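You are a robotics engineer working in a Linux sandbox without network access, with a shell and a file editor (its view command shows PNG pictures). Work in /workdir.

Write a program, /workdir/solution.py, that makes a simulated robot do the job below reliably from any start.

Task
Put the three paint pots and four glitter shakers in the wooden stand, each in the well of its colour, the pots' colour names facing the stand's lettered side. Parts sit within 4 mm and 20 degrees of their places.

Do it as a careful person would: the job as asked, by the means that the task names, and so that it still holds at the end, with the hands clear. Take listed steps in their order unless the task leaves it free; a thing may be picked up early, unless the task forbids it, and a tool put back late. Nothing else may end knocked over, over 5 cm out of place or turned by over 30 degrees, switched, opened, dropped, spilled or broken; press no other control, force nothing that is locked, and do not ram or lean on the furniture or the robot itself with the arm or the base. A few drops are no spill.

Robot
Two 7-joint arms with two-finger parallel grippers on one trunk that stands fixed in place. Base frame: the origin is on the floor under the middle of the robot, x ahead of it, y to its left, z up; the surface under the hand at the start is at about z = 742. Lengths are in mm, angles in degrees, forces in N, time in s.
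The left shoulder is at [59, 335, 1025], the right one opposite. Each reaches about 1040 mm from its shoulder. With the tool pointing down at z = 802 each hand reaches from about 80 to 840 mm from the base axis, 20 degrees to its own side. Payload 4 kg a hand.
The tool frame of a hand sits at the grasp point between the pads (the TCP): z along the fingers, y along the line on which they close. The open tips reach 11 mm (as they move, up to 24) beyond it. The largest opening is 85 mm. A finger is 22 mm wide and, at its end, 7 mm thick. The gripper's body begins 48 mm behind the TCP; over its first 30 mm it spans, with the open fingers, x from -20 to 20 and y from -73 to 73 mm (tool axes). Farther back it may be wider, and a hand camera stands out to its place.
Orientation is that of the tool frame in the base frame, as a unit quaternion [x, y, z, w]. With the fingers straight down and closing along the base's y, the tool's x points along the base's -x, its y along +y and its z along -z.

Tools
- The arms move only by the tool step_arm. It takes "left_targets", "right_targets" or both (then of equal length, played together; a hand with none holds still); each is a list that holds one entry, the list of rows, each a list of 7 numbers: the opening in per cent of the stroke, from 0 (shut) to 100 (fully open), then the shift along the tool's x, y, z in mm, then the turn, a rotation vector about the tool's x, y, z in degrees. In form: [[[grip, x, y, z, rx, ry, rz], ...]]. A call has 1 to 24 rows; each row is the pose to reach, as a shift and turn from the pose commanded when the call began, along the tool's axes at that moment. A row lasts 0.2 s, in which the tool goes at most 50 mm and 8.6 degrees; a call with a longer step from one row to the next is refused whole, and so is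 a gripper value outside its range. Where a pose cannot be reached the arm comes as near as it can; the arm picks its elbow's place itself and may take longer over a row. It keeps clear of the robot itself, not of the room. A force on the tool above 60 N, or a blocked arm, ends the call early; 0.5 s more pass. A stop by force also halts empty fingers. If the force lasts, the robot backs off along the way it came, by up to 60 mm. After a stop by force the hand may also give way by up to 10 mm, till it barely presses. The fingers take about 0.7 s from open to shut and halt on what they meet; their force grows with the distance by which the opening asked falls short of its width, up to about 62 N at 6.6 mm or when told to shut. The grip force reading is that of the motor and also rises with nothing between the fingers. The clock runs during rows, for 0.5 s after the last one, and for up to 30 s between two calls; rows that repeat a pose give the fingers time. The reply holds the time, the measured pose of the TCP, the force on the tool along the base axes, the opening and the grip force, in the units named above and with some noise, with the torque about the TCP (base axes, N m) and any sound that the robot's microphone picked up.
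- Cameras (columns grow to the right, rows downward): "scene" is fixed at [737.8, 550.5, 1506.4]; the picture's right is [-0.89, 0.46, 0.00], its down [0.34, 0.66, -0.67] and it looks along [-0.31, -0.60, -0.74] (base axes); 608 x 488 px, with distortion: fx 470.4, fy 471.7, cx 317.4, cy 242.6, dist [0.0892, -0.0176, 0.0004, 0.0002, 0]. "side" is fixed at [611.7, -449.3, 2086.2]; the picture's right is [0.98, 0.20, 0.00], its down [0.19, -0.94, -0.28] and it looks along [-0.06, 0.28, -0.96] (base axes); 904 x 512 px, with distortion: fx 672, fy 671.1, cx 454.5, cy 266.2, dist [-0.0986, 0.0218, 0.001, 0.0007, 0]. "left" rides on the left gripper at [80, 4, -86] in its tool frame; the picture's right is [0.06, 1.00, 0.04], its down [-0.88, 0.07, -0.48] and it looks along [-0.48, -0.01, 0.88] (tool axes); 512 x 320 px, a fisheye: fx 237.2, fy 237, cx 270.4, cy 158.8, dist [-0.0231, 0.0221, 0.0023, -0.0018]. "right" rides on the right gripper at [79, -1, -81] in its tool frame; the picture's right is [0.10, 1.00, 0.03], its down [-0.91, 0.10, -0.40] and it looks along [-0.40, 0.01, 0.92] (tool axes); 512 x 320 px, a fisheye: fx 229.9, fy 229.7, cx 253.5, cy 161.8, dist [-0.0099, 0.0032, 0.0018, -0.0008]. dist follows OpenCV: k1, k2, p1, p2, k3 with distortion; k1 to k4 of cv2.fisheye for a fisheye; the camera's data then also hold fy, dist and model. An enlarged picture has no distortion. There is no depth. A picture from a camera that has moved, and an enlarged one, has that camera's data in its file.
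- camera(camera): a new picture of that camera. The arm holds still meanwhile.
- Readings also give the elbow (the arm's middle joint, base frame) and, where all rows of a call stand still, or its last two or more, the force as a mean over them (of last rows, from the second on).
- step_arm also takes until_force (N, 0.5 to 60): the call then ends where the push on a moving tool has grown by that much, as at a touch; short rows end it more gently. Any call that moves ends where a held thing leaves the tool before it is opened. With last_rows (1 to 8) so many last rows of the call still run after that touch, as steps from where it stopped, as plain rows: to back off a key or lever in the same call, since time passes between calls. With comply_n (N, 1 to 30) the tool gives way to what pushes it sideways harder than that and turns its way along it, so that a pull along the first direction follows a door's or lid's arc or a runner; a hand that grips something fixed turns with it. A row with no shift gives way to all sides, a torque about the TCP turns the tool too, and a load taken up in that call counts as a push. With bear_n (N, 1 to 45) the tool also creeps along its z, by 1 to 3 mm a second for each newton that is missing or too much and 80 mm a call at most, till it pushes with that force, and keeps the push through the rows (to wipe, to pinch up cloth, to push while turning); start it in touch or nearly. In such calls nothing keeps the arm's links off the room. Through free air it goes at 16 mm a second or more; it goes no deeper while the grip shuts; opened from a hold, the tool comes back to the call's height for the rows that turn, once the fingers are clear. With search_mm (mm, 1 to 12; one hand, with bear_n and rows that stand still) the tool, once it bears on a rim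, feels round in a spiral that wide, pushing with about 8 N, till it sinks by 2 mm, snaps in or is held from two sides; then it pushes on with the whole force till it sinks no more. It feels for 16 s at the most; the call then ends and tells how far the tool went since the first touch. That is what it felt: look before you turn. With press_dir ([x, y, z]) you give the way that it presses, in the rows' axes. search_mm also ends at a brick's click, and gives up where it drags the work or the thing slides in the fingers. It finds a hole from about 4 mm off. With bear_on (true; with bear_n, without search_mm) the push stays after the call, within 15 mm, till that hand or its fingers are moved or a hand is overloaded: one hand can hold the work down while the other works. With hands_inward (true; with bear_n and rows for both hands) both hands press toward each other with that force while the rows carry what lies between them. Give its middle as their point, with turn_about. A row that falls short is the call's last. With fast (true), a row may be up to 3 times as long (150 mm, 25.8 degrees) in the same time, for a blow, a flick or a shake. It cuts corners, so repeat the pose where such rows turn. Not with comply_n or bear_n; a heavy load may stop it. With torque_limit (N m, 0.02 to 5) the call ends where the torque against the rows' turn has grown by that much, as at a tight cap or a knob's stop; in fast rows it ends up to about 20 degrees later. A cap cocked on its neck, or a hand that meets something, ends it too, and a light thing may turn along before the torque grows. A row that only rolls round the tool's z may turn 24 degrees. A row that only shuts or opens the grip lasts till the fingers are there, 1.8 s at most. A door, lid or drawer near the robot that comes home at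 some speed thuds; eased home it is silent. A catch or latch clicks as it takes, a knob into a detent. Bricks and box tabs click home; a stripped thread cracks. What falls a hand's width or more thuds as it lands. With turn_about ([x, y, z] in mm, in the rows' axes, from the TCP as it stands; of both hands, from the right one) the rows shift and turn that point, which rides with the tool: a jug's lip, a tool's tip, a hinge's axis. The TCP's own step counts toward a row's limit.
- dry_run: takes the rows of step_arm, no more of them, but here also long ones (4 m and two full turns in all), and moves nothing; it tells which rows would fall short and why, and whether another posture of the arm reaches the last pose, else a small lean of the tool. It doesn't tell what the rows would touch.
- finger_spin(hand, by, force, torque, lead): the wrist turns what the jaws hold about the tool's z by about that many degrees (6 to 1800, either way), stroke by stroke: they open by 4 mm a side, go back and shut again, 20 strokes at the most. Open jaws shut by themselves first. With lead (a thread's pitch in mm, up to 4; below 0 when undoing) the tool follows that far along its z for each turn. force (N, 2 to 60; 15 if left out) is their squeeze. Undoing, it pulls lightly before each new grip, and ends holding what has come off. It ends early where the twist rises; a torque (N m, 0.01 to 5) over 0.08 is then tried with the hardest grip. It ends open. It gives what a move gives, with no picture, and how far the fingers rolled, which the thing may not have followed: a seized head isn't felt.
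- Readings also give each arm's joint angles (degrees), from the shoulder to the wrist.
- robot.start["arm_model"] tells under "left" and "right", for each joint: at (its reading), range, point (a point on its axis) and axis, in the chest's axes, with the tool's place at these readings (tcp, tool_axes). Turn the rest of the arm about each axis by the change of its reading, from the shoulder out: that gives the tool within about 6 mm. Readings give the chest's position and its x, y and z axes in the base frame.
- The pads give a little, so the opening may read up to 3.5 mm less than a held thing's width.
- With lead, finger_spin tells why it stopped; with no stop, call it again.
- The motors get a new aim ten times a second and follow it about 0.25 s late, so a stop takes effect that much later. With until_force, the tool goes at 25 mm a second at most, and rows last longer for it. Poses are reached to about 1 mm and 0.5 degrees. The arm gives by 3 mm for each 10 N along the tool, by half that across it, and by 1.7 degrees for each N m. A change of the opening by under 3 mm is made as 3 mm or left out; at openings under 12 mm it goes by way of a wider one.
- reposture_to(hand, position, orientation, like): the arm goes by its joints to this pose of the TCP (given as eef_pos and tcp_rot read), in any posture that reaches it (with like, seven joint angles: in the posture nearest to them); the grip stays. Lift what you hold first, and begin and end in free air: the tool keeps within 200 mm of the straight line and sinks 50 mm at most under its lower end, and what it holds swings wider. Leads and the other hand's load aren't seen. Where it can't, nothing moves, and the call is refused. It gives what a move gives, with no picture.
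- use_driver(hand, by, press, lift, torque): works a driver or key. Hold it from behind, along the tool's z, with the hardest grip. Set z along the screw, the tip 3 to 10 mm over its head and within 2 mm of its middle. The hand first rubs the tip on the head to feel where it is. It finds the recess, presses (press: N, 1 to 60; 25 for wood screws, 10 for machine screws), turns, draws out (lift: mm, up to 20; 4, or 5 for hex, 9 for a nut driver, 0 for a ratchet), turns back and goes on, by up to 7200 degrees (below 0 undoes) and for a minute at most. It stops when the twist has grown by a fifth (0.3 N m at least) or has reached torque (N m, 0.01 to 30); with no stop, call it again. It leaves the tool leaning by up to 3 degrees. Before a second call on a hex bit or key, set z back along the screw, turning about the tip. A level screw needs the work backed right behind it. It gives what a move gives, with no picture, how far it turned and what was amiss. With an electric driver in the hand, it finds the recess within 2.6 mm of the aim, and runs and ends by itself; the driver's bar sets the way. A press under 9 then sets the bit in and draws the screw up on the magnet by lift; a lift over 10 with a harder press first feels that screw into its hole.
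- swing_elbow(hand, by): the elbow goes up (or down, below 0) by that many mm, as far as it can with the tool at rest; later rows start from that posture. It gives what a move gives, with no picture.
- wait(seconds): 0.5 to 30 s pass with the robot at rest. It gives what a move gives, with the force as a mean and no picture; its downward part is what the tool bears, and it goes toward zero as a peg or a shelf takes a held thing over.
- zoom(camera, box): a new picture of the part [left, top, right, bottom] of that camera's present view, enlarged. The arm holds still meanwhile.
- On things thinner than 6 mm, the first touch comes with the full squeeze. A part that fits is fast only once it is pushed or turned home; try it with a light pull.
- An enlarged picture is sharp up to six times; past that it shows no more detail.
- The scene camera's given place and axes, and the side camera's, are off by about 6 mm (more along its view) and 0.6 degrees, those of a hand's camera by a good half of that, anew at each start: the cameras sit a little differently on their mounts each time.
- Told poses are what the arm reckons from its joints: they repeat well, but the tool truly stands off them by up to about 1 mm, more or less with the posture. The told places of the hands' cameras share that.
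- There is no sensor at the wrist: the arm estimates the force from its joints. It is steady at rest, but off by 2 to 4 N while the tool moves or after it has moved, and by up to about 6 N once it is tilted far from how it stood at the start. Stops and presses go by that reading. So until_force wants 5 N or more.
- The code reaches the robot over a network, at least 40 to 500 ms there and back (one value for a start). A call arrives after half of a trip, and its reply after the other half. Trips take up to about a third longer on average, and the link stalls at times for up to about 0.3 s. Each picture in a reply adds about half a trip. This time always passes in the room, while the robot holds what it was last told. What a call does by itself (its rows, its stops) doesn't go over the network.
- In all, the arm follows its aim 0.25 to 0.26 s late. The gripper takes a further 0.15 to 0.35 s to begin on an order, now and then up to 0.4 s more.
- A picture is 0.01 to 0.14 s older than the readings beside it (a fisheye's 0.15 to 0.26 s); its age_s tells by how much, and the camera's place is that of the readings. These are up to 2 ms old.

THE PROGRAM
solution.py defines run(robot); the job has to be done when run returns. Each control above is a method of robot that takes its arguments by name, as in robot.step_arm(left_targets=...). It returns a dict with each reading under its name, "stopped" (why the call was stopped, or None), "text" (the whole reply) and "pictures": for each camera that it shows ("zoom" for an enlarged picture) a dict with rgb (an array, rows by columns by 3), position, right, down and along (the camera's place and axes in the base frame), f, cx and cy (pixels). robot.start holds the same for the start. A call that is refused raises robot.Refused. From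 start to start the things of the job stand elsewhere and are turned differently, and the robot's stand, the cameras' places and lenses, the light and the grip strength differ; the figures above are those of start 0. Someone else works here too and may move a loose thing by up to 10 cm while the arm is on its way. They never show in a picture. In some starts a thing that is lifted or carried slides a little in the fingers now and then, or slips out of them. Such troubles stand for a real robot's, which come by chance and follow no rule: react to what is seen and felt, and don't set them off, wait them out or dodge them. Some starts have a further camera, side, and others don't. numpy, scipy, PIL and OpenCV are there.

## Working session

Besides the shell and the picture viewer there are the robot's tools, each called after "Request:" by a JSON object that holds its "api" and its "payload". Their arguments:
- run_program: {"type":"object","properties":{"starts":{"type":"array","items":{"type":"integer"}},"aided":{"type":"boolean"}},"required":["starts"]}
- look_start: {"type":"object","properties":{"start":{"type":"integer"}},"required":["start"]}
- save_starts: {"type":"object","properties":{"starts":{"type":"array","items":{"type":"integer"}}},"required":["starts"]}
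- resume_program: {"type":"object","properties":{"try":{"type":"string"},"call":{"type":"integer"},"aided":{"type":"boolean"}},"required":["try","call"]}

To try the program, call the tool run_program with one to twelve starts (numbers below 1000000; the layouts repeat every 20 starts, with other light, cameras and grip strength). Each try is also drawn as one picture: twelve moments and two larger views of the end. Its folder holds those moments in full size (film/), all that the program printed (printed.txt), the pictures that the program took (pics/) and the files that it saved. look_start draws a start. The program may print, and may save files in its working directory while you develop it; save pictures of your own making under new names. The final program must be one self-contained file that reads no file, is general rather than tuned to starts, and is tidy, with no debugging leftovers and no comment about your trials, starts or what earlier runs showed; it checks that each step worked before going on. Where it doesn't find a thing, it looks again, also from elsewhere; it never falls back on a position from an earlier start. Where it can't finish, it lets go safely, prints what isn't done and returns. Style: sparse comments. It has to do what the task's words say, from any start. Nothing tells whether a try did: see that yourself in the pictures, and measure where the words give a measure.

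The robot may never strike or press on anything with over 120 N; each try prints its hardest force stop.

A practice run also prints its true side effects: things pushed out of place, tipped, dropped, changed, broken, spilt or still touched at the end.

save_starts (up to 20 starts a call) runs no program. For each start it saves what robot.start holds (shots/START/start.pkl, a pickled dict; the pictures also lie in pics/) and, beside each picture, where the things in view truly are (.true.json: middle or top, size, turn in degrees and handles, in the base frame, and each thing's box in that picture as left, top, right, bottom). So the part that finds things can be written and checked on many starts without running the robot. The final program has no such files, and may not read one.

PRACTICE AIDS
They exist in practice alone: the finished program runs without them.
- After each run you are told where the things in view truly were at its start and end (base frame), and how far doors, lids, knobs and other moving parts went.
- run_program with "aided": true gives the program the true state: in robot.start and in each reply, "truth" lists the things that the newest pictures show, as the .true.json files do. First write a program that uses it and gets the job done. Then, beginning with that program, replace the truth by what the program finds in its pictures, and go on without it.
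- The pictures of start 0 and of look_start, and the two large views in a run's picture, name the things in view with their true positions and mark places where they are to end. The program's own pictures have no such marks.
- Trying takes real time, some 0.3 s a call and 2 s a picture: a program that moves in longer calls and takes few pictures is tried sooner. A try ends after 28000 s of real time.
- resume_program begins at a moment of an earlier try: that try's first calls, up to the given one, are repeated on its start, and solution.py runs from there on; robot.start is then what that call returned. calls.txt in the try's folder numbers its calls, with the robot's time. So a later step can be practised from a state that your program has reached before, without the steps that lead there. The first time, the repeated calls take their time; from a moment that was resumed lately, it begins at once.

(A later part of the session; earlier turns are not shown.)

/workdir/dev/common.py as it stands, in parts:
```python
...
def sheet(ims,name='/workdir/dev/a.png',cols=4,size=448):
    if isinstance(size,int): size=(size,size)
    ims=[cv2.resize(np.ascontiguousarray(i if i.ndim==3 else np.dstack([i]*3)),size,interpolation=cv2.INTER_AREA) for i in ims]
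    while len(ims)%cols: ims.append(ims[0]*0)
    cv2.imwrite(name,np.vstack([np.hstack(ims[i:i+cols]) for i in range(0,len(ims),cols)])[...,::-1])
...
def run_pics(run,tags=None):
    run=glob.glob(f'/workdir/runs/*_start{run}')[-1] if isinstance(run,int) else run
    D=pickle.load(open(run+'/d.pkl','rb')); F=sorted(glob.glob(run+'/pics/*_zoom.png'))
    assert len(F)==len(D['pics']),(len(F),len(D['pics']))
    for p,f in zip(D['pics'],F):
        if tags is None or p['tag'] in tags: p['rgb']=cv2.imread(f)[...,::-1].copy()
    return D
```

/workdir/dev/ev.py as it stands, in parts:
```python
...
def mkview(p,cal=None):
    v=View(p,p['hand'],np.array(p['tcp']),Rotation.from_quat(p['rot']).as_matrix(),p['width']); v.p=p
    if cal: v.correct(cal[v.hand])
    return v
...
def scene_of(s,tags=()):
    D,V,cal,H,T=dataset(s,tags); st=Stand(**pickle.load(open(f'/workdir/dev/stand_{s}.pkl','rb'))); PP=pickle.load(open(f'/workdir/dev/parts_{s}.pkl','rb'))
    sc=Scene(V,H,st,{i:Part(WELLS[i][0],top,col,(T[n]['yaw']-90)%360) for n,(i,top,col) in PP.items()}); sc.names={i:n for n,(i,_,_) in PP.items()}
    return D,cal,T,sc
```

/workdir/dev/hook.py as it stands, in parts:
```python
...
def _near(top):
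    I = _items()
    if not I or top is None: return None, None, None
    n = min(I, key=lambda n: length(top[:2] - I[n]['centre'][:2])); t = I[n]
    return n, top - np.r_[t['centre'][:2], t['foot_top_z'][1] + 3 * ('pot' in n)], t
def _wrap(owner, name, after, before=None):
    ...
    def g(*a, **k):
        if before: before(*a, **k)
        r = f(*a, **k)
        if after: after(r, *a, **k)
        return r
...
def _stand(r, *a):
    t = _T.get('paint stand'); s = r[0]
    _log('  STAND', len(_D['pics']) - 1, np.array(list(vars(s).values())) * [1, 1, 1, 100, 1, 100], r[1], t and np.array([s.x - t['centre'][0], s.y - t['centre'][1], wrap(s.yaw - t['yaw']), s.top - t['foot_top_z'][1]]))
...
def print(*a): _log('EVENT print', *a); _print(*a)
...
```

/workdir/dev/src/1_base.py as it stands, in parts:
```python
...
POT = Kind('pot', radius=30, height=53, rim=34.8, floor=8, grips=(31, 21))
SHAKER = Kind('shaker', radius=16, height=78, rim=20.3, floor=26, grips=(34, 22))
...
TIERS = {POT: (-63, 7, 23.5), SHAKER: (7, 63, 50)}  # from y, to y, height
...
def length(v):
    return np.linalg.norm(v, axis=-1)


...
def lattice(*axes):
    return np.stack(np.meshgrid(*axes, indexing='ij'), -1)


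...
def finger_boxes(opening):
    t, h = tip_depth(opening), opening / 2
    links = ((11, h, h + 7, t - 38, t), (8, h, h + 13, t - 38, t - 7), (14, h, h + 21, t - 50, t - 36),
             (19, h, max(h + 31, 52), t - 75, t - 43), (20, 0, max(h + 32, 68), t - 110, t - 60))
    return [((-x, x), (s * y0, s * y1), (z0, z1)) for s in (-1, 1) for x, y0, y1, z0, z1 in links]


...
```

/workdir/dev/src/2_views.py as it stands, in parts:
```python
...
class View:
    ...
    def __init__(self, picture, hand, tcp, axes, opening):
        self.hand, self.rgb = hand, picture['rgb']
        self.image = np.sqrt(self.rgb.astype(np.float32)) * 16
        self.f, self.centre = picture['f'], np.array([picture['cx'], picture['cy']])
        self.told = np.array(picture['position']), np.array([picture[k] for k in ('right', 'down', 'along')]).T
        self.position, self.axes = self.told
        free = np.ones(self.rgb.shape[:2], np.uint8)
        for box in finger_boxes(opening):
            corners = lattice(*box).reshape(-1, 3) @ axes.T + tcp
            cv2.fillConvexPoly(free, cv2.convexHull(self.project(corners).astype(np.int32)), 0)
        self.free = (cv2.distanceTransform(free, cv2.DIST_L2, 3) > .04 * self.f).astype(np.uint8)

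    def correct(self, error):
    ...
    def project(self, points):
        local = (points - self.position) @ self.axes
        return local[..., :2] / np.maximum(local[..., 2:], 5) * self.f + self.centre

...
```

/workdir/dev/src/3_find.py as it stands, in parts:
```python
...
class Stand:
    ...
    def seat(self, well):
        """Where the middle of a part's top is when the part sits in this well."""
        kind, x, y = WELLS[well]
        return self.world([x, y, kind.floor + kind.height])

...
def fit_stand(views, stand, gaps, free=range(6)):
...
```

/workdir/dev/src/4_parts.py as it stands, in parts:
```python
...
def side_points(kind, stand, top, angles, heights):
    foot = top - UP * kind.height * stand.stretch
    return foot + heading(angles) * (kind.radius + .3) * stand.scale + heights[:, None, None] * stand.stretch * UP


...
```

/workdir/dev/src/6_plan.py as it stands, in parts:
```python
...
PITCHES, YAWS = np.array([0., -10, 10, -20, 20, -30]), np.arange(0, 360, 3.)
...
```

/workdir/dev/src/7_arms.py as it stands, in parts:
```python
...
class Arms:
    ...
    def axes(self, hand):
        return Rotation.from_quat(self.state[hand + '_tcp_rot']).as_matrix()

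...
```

```bash
cd /workdir; wc -l dev/src/*; echo; grep -n -m1 -B14 EVENT runs/009_start103/log.txt | cut -c1-170; head -8 runs/009_start103/log.txt | cut -c1-170; echo; grep -v "^    " runs/009_start111/log.txt | cut -c1-200 | head -64
```

```text
  123 dev/src/1_base.py
  144 dev/src/2_views.py
  104 dev/src/3_find.py
   89 dev/src/4_parts.py
   83 dev/src/5_scene.py
  113 dev/src/6_plan.py
  140 dev/src/7_arms.py
  247 dev/src/8_job.py
 1043 total

41-    move r 2 [ 703.1  -97.8 1035.2 -164.9  -20.2] [23 39  6 56 -2 65 -4] [-2.2 -3.  -0.9] 85.00 64.80 
42-    move l 16 [ 469.9  500.6 1059.9 -260.2    0.2] [-28  19  -7  81   2  80 101] [ 1.6 -0.6 -0.2] 85.00 73.50 
43-    move r 14 [ 471.7 -500.6 1059.7 -100.    -0.3] [-28  19  -7  80   2  81 101] [-1.7  0.  -1.2] 85.00 77.80 
44-  STAND 35 [ 564.  -120.7  273.5  100.1  793.4   99.3] 0.47 [-0.   0.3  0.5 -0.6]
45-  PART 0 [ 353.3 -306.8  796.2] [205.8 111.3 123.3] 0.13 pot of red paint [-0.7  0.2 -0.8]
46-  PART 1 [ 371.4 -437.3  798.4] [225.5 216.1 219.7] 0.05 pot of white paint [ 0.4 -0.3  1.4]
47-  PART 2 [618.4 362.5 796.1] [133.6 118.4 139.9] 0.09 pot of purple paint [-0.6 -0.5 -0.9]
48-  PART 3 [ 494.  -306.8  821.4] [162.8 135.8 101.9] 0.11 gold glitter shaker [ 0.   0.2 -0.6]
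49-  PART 4 [ 547.6 -489.   821.9] [109.1 134.1 128.3] 0.10 teal glitter shaker [-0.4  0.  -0.1]
50-  PART 5 [570.8 217.3 821.6] [171.2 123.3 143.6] 0.08 pink glitter shaker [-0.2 -0.7 -0.4]
51-  PART 6 [718.2 235.3 821.2] [101.   86.1  79.7] 0.06 black glitter shaker [ 0.2  0.3 -0.8]
52-  LABEL 11 166.00 0.29 0.30 need 17.49 err 3.00
53-    move l 24 [ 271.2 -184.9  967.7   15.    12.7] [ 57  41 -34  70  35  80  72] [ 1.2 -0.7 -0.1] 85.00 106.20 
54-    move l 5 [ 242.2 -284.8  952.     2.3   14.4] [ 68  53 -34  49  41  86  83] [ 0.6  0.1 -0.7] 85.00 107.70 
55:EVENT print Looking again: an arm fell short of its pose
    move l 16 [ 469.6  500.9 1060.6 -259.9   -0.2] [-20  18   5  81  -2  80 104] [ 1.  -0.1  0.6] 85.00 3.90 
    move r 24 [ 464.4 -477.5 1056.  -188.9    0.1] [-1 18 27 85 -8 79 19] [ 1.6 -0.7 -0.4] 85.00 9.40 
    move r 13 [ 469.2 -500.7 1060.  -100.3   -0. ] [-14  18  12  82  -4  80 106] [ 1.3 -0.6 -2.3] 85.00 12.70 
    move l 12 [ 403.   150.4 1056.3   70.2    0.3] [ 15  12 -16  91   4  77  78] [ 1.3  0.3 -0.2] 85.00 15.80 
    move r 12 [ 393.6 -509.3 1046.8  -75.1   -8. ] [-26  14   9  90  -7  82 141] [ 0.  -2.3 -1.6] 85.00 15.80 
    move l 2 [ 432.2  179.2 1057.1   69.6   -0.4] [ 13  14 -11  89   2  78  86] [ 0.8 -1.1  0.2] 85.00 17.50 
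    move r 2 [ 421.1 -480.9 1047.1  -74.7   -8. ] [-22  16   7  88  -8  82 136] [-2.4 -1.3  0. ] 85.00 17.50 
    move l 8 [ 408.1  318.  1040.4   50.2  -13.6] [-12  13  -6  94  -8  82 137] [ 1.  -0.5 -0.1] 85.00 20.40 

  STAND 35 [510.6 -39.2 260.5  94.6 739.1  94.7] 0.51 [-0.4 -1.2 -0.5 -0.9]
  PART 0 [ 355.2 -262.   743.4] [196.1 100.9 100.4] 0.12 pot of red paint [-0.8  0.   0.4]
  PART 1 [659.8 271.2 741.9] [222.8 212.2 201.9] 0.11 pot of white paint [-0.2 -0.8 -1.1]
  PART 2 [390.5 116.7 740.9] [142.6 122.  135.3] 0.14 pot of purple paint [ 0.5 -0.3 -2.1]
  PART 3 [365.  -80.4 766.3] [175.1 118.4 130.4] 0.05 pink glitter shaker [-1.  -0.4  0.3]
  PART 4 [576.8 247.6 765. ] [159.6 132.9  79.7] 0.12 gold glitter shaker [ 0.8 -0.4 -1. ]
  PART 5 [ 438.9 -226.5  766.7] [ 85.7 122.6 114.9] 0.07 teal glitter shaker [-1.1 -0.5  0.7]
  PART 6 [486.4 412.6 764.8] [95.6 82.8 73.9] 0.05 black glitter shaker [ 0.4 -0.4 -1.2]
  LABEL 14 24.00 1.58 0.31 need 146.51 err 1.00
MOVE 0 pot of red paint Move(hand='left', pick=array([ 355.2, -262. ,  733.7,   33. ,    0. ]), place=array([496.1,  35.2, 739.9, 180. ,   0. ]), goal=array([496.1,  35.2, 749.6]), room=np.float64(29.
  SPOT take 36 [ 357.  -261.2  743.4] 0.80 pot of red paint [1.  0.8 0.4]
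  SPOT take 37 [ 355.7 -262.4  743.4] 0.78 pot of red paint [-0.3 -0.4  0.4]
  SPOT check_hold 38 [ 355.5 -261.9  867.9] 0.71 pot of red paint [-0.5 -0.9 -0.1]
  SPOT check_hold 39 [496.5  34.7 869.7] 0.68 pot of red paint [ 2.5 -0.3 -0.3]
  STAND 40 [511.1 -38.8 260.5  94.6 739.1  94.7] 0.55 [ 0.1 -0.8 -0.5 -0.9]
  SPOT check_hold 41 [496.9  34.8 761.7] 0.67 pot of red paint [ 1.9 -0.2 -0.3]
  SPOT check_hold 42 [496.7  35.5 761.1] 0.65 pot of red paint [ 2.7 -0.5  0.1]
EVENT time_s: 169.0 | left_eef_pos: [498.5, 41.3, 742.0] | left_tcp_rot: [1.0, -0.003, 0.001, -0.001] | left_force: [-4.6, 1.5, 7.7] | left_mean force: [0.32, 0.93, 7.07] | left_ft_torque: [-0.39, 0.3
  SPOT check_hold 43 [498.1  41.  750.3] 0.67 pot of red paint [ 2.1 -0.  -0.7]
  SPOT transfer 44 [496.4  41.1 749.6] 0.76 pot of red paint [ 0.4  0.1 -0.4]
EVENT print Looking again: the pot does not stand where it was put
  STAND 80 [507.3 -34.4 259.3  94.6 739.1  94.7] 0.49 [-0.7 -0.4  0.3 -0.9]
  PART 0 [496.4  40.5 748.2] [180.6  83.1  86.4] 0.13 pot of red paint [ 0.4 -0.5 -1.8]
  PART 1 [660.  271.2 741.9] [222.  211.6 201. ] 0.11 pot of white paint [ 0.  -0.8 -1.1]
  PART 2 [390.4 116.7 740.5] [141.1 120.7 133.6] 0.13 pot of purple paint [ 0.4 -0.3 -2.5]
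  PART 3 [364.9 -80.5 766.7] [176.8 119.3 132.2] 0.05 pink glitter shaker [-1.1 -0.5  0.7]
  PART 4 [576.9 247.4 765.1] [159.8 133.4  80.6] 0.11 gold glitter shaker [ 0.9 -0.6 -0.9]
  PART 5 [ 439.  -226.6  766.9] [ 84.3 120.8 112.8] 0.07 teal glitter shaker [-1.  -0.6  0.9]
  PART 6 [486.6 412.4 764.5] [97.3 84.3 74.6] 0.05 black glitter shaker [ 0.6 -0.6 -1.5]
  LABEL 16 170.00 0.07 0.14 need -0.71 err 1.00
  LABEL 17 170.00 0.52 0.28 need -0.71 err 1.00
  LABEL 18 170.00 0.78 0.39 need -0.71 err 1.00
  LABEL 19 170.00 0.44 0.45 need -0.71 err 1.00
  LABEL 16 326.00 1.30 0.34 need -156.71 err 1.00
MOVE 2 pot of purple paint Move(hand='left', pick=array([390.4, 116.7, 730.9, 162. ,   0. ]), place=array([468.1, -99.2, 739.9,   6. ,   0. ]), goal=array([468.1, -99.2, 749.6]), room=np.float64(22.89
  SPOT take 84 [390.  117.1 740.5] 0.62 pot of purple paint [ 0.   0.1 -2.5]
  SPOT take 85 [389.  117.2 740.5] 0.61 pot of purple paint [-1.   0.2 -2.5]
  SPOT check_hold 86 [388.5 116.4 833.6] 0.59 pot of purple paint [-1.5  0.4 -2.4]
  SPOT check_hold 87 [466.8 -99.2 834.6] 0.50 pot of purple paint [ 0.8 -0.2 -2.4]
  STAND 88 [508.  -34.  259.3  94.6 739.1  94.7] 0.41 [ 0.   0.   0.3 -0.9]
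  SPOT check_hold 89 [469.  -98.9 748.5] 0.56 pot of purple paint [ 2.   0.1 -2.5]
  SPOT transfer 90 [467.5 -99.4 749.6] 0.67 pot of purple paint [ 0.5 -0.4 -0.4]
  LABEL 0 0.00 0.00 0.00 need 169.32 err -169.00
  LABEL 1 170.00 1.17 0.18 need -0.68 err 1.00
  LABEL 2 170.00 1.44 0.36 need -0.68 err 1.00
  LABEL 16 332.00 0.25 0.25 need -162.68 err -5.00
  LABEL 17 338.00 0.97 0.53 need -168.68 err 1.00
  LABEL 18 336.00 1.63 0.78 need -166.68 err -1.00
MOVE 1 pot of white paint Move(hand='left', pick=array([660. , 271.2, 732.2, 186. ,   0. ]), place=array([481.7, -29.2, 739.9,  18. ,   0. ]), goal=array([481.7, -29.2, 749.6]), room=np.float64(29.5),
  SPOT take 95 [659.5 271.6 741.9] 0.77 pot of white paint [-0.5 -0.4 -1.1]
  SPOT take 96 [659.5 271.3 741.9] 0.76 pot of white paint [-0.5 -0.7 -1.1]
  SPOT check_hold 97 [660.5 271.2 926.5] 0.70 pot of white paint [ 0.5  0.2 -1.5]
  SPOT check_hold 98 [481.5 -28.8 925. ] 0.62 pot of white paint [ 1.5  0.2 -2. ]
  STAND 99 [508.2 -33.8 259.3  94.6 739.1  94.7] 0.41 [ 0.2  0.2  0.3 -0.9]
  SPOT check_hold 100 [481.4 -28.9 749.2] 0.63 pot of white paint [ 0.4  0.1 -1.8]
  SPOT transfer 101 [481.3 -28.9 749.6] 0.76 pot of white paint [ 0.3  0.1 -0.4]
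  LABEL 0 4.00 0.00 0.00 need 165.30 err -164.00
  LABEL 1 168.00 0.31 0.18 need 1.30 err 0.00
  LABEL 2 168.00 0.16 0.29 need 1.30 err 0.00
  LABEL 3 308.00 0.09 0.39 need -138.70 err 140.00
  LABEL 4 168.00 0.03 0.47 need 1.30 err 0.00
MOVE 3 pink glitter shaker Move(hand='left', pick=array([364.9, -80.5, 758.4,   3. ,   0. ]), place=array([555.3,  38. , 781.9,  42. ,   0. ]), goal=array([555.3,  38. , 790.3]), room=np.float64(22.69
  SPOT take 106 [365.9 -80.  766.7] 0.96 pink glitter shaker [-0.1 -0.   0.7]
  SPOT take 107 [366.  -80.1 766.7] 0.96 pink glitter shaker [ 0.  -0.1  0.7]
```

```bash
cd /workdir; awk '/SPOT take 36/,/SPOT transfer 44/' runs/009_start111/log.txt | cut -c1-150; grep -B1 "EVENT print.*stand is" runs/009_start111/log.txt | cut -c1-150; grep -m1 "EVENT time_s" runs/009_start111/log.txt | cut -c200-; tail -1 runs/009_start111/log.txt | cut -c1-40; ls runs/009_start111; grep -n "search" runs/009_start111/calls.txt | cut -c1-400
```

```text
  SPOT take 36 [ 357.  -261.2  743.4] 0.80 pot of red paint [1.  0.8 0.4]
    <genexpr> l 11 [ 355.2 -261.8  793.4   32.9   -0.1] [ 50  67 -38  50  37  72  66] [0.3 2.1 1.3] 73.30 122.30 
  SPOT take 37 [ 355.7 -262.4  743.4] 0.78 pot of red paint [-0.3 -0.4  0.4]
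    move l 1 [ 355.9 -262.2  794.    32.9   -0.1] [ 50  67 -38  50  37  72  67] [ 0.2  1.3 -1.4] 73.30 123.70 
    move l 1 [ 356.1 -263.1  793.3   32.9    0.1] [ 51  68 -38  48  37  74  67] [1.3 0.2 0.4] 73.30 124.70 
    move l 1 [ 355.3 -261.8  792.9   33.5    0. ] [ 50  67 -38  50  37  72  66] [1.1 1.5 0.4] 73.30 125.70 
    <genexpr> l 6 [ 354.7 -262.3  734.2   33.4   -0.1] [ 51  71 -37  52  38  66  65] [ 0.6 -0.3  0.3] 73.30 128.80 
    grip l 2 [ 355.1 -262.2  734.5   33.4   -0.1] [ 51  71 -37  51  38  67  66] [ 1.7  1.6 -0.9] 55.60 131.10 
    move l 9 [ 355.3 -262.4  859.9   33.4   -0.3] [ 51  63 -38  46  34  80  68] [0.7 0.9 0.6] 55.60 133.70 
  SPOT check_hold 38 [ 355.5 -261.9  867.9] 0.71 pot of red paint [-0.5 -0.9 -0.1]
    move l 22 [ 496.8   35.2  861.  -180.2    0.1] [ 29  40  -8  84   6  56 -39] [ 1.6  0.5 -1.2] 55.60 139.30 
  SPOT check_hold 39 [496.5  34.7 869.7] 0.68 pot of red paint [ 2.5 -0.3 -0.3]
  STAND 40 [511.1 -38.8 260.5  94.6 739.1  94.7] 0.55 [ 0.1 -0.8 -0.5 -0.9]
    <genexpr> l 9 [ 496.6   34.6  778.5 -180.3   -0.1] [ 29  47  -8  89   8  44 -40] [ 1.5  1.5 -1.1] 55.60 144.20 
    move l 1 [ 497.1   35.3  779.2 -179.8    0.3] [ 29  47  -8  88   8  45 -40] [ 1.5  1.5 -0.1] 55.60 145.20 
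    move l 1 [ 496.9   35.5  778.5 -179.8   -0.3] [ 30  47  -8  89   8  44 -41] [ 1.3 -0.4  0. ] 55.60 146.10 
    <genexpr> l 17 [ 497.3   35.1  753.  -179.8   -0.2] [ 30  50  -7  90   8  41 -41] [1.6 0.5 0.6] 55.60 148.70 stopped in row 9 (left hand): the for
  SPOT check_hold 41 [496.9  34.8 761.7] 0.67 pot of red paint [ 1.9 -0.2 -0.3]
    <genexpr> l 6 [ 497.1   35.6  752.  -179.8   -0.3] [ 30  50  -7  89   9  41 -41] [0.1 1.7 1.4] 55.60 150.60 stopped in row 3 (left hand): the forc
  SPOT check_hold 42 [496.7  35.5 761.1] 0.65 pot of red paint [ 2.7 -0.5  0.1]
    feel_in l 2 [ 498.5   41.3  742.  -180.3   -0.1] [ 29  51  -7  90   8  40 -40] [-4.6  1.5  7.7] 55.60 169.00 
EVENT time_s: 169.0 | left_eef_pos: [498.5, 41.3, 742.0] | left_tcp_rot: [1.0, -0.003, 0.001, -0.001] | left_force: [-4.6, 1.5, 7.7] | left_mean force
  SPOT check_hold 43 [498.1  41.  750.3] 0.67 pot of red paint [ 2.1 -0.  -0.7]
    grip l 2 [ 498.4   41.3  742.  -180.2   -0.1] [ 29  51  -6  90   8  40 -40] [ 1.5  1.2 -0.6] 62.80 171.80 
    move l 6 [ 501.6   43.2  797.7 -180.2   -0.1] [ 29  45  -7  88   7  47 -38] [ 1.3  0.8 -0.2] 62.80 173.80 
  SPOT transfer 44 [496.4  41.1 749.6] 0.76 pot of red paint [ 0.4  0.1 -0.4]
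    grip l 2 [486.7 415.4 755.5  81.   -9.7] [-12  44   9 105 -24  39 137] [-0.3  0.9 -0.8] 36.30 632.00 
EVENT print Looking again: the stand is not where it was
--
    grip l 2 [486.2 415.3 756.6  78.1 -10.4] [ -8  44  15 104 -30  42 145] [-0.2  0.   0.6] 36.30 870.10 
EVENT print Looking again: the stand is not where it was
36, 0.25] | left_width: 55.6 | left_grasp_force: 83.0 | left_joint angles: [29.4, 50.8, -6.6, 89.6, 8.1, 40.1, -39.5] | left_elbow: [346.0, 175.0, 1291.0] | right_eef_pos: [469.5, -499.9, 1059.9] | right_tcp_rot: [0.767, 0.641, 0
END 1118.80 1033.78 [(0, 'pot of red pai
calls.txt
d.pkl
film
film.png
log.txt
pics
printed.txt
solution.py
```

```bash
cd /workdir/dev; python3 - <<'E'
f='src/2_views.py'; s=open(f).read()
s=s.replace('''        free = np.ones(self.rgb.shape[:2], np.uint8)
        for box in finger_boxes(opening):
            corners = lattice(*box).reshape(-1, 3) @ axes.T + tcp
            cv2.fillConvexPoly(free, cv2.convexHull(self.project(corners).astype(np.int32)), 0)
        self.free = (cv2.distanceTransform(free, cv2.DIST_L2, 3) > .04 * self.f).astype(np.uint8)
''','''        self.free = np.ones(self.rgb.shape[:2], np.uint8)
        for box in finger_boxes(opening):
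            self.hide(lattice(*box) @ axes.T + tcp)
        self.free = np.uint8(cv2.distanceTransform(self.free, cv2.DIST_L2, 3) > .04 * self.f)

    def hide(self, corners):
        cv2.fillConvexPoly(self.free, cv2.convexHull(self.project(corners.reshape(-1, 3)).astype(np.int32)), 0)
'''); open(f,'w').write(s)
E
cat > t19.py <<'E'
from ev import *
import collections
E=collections.defaultdict(list)
for s in (100,102,121,124,106,127,108,109):
    D,cal,T,sc=scene_of(s,['over','pre','after']); st=sc.stand
    for p in D['pics']:
        t=[t for t in p['truth'] if t['name']=='paint stand']; it=[t for t in p['truth'] if t['name']==p['name']]
        if p['tag'] not in('over','pre','after') or not t or not it: continue
        t=t[0]; v=mkview(p,cal); tr=replace(st,x=t['centre'][0],y=t['centre'][1],yaw=t['yaw']); w=min(range(7),key=lambda w:length((tr.seat(w)-p['tcp'])[:2]))
        for u in p['truth']:
            if u['name'].startswith('pot of') or u['name'].endswith('shaker'):
                k=POT if 'pot' in u['name'] else SHAKER
                v.hide(side_points(k,st,np.r_[u['centre'][:2],u['foot_top_z'][1]+3*(k is POT)],YAWS,np.array([0 if u['name']==p['name'] and p['tag']!='after' else TIERS[k][2]-k.floor,k.height])))
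        f,score=fit_stand([v],replace(st,x=st.x+2,y=st.y-2),(4,1.5),range(3)); g,sc2=fit_stand([v],replace(st,x=st.x+2,y=st.y-2),(4,1.5),(0,1,2,4))
        bad=fit_stand([v],replace(st,x=st.x+22,y=st.y-35),(4,1.5),range(3))
        E[p['tag'],w<3].append(np.r_[length(f.seat(w)-tr.seat(w)),length((g.seat(w)-tr.seat(w))[:2]),abs(g.top-t['foot_top_z'][1]),length(st.seat(w)-tr.seat(w)),score,bad[1]*(abs(bad[0].y-st.y)>9)])
for k,e in E.items(): e=np.array(e); print(k,len(e),np.sqrt((e**2).mean(0)),e.max(0),np.sort(e[:,4])[:3])
E
python3 t19.py
cat > t20.py <<'E'
from ev import *
D=run_pics('/workdir/runs/009_start111',['find_front','follow_stand'])
I=[i for i,p in enumerate(D['pics']) if p['tag']=='follow_stand']
sheet([D['pics'][i]['rgb'] for i in [102,103,104,105]+I[-4:]],cols=4,size=380)
E
python3 t20.py; grep STAND ../runs/009_start111/log.txt | tail -9
```

```text
('over', True) 20 [1.26 1.23 1.09 1.27 0.61 0.23] [3.18 2.9  2.76 2.01 0.66 0.28] [0.56 0.57 0.58]
('pre', True) 20 [1.2  1.11 1.14 1.27 0.6  0.24] [2.9  2.26 2.59 2.01 0.65 0.29] [0.52 0.53 0.55]
('after', True) 20 [1.21 1.15 1.08 1.27 0.61 0.24] [3.01 2.69 2.58 2.01 0.65 0.29] [0.55 0.56 0.56]
('over', False) 31 [1.17 1.15 1.53 1.18 0.59 0.24] [1.97 1.82 3.85 1.74 0.66 0.29] [0.34 0.47 0.49]
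('pre', False) 31 [1.1  0.95 1.33 1.18 0.59 0.25] [3.16 2.19 3.43 1.74 0.68 0.3 ] [0.24 0.34 0.36]
('after', False) 31 [1.4  0.99 1.07 1.18 0.6  0.24] [4.43 1.65 2.46 1.74 0.67 0.29] [0.33 0.34 0.44]
  STAND 99 [508.2 -33.8 259.3  94.6 739.1  94.7] 0.41 [ 0.2  0.2  0.3 -0.9]
  STAND 110 [508.2 -33.7 259.2  94.6 739.1  94.7] 0.50 [ 0.2  0.3  0.2 -0.9]
  STAND 117 [507.9 -34.1 259.3  94.6 739.1  94.7] 0.41 [-0.1 -0.1  0.3 -0.9]
  STAND 124 [506.5 -34.5 259.   94.6 739.1  94.7] 0.46 [-1.5 -0.5  0.  -0.9]
  STAND 131 [506.4 -33.7 260.3  94.6 739.1  94.7] 0.32 [-1.6  0.3  1.3 -0.9]
  STAND 170 [507.2 -34.4 259.1  94.6 739.1  94.7] 0.38 [-0.8 -0.4  0.1 -0.9]
  STAND 187 [506.2 -34.2 260.2  94.6 739.1  94.7] 0.34 [-1.8 -0.2  1.2 -0.9]
  STAND 226 [507.1 -34.6 259.3  94.6 739.1  94.7] 0.38 [-0.9 -0.6  0.3 -0.9]
  STAND 242 [508.1 -34.  259.2  94.6 739.1  94.7] 0.40 [ 0.1  0.   0.2 -0.9]
```

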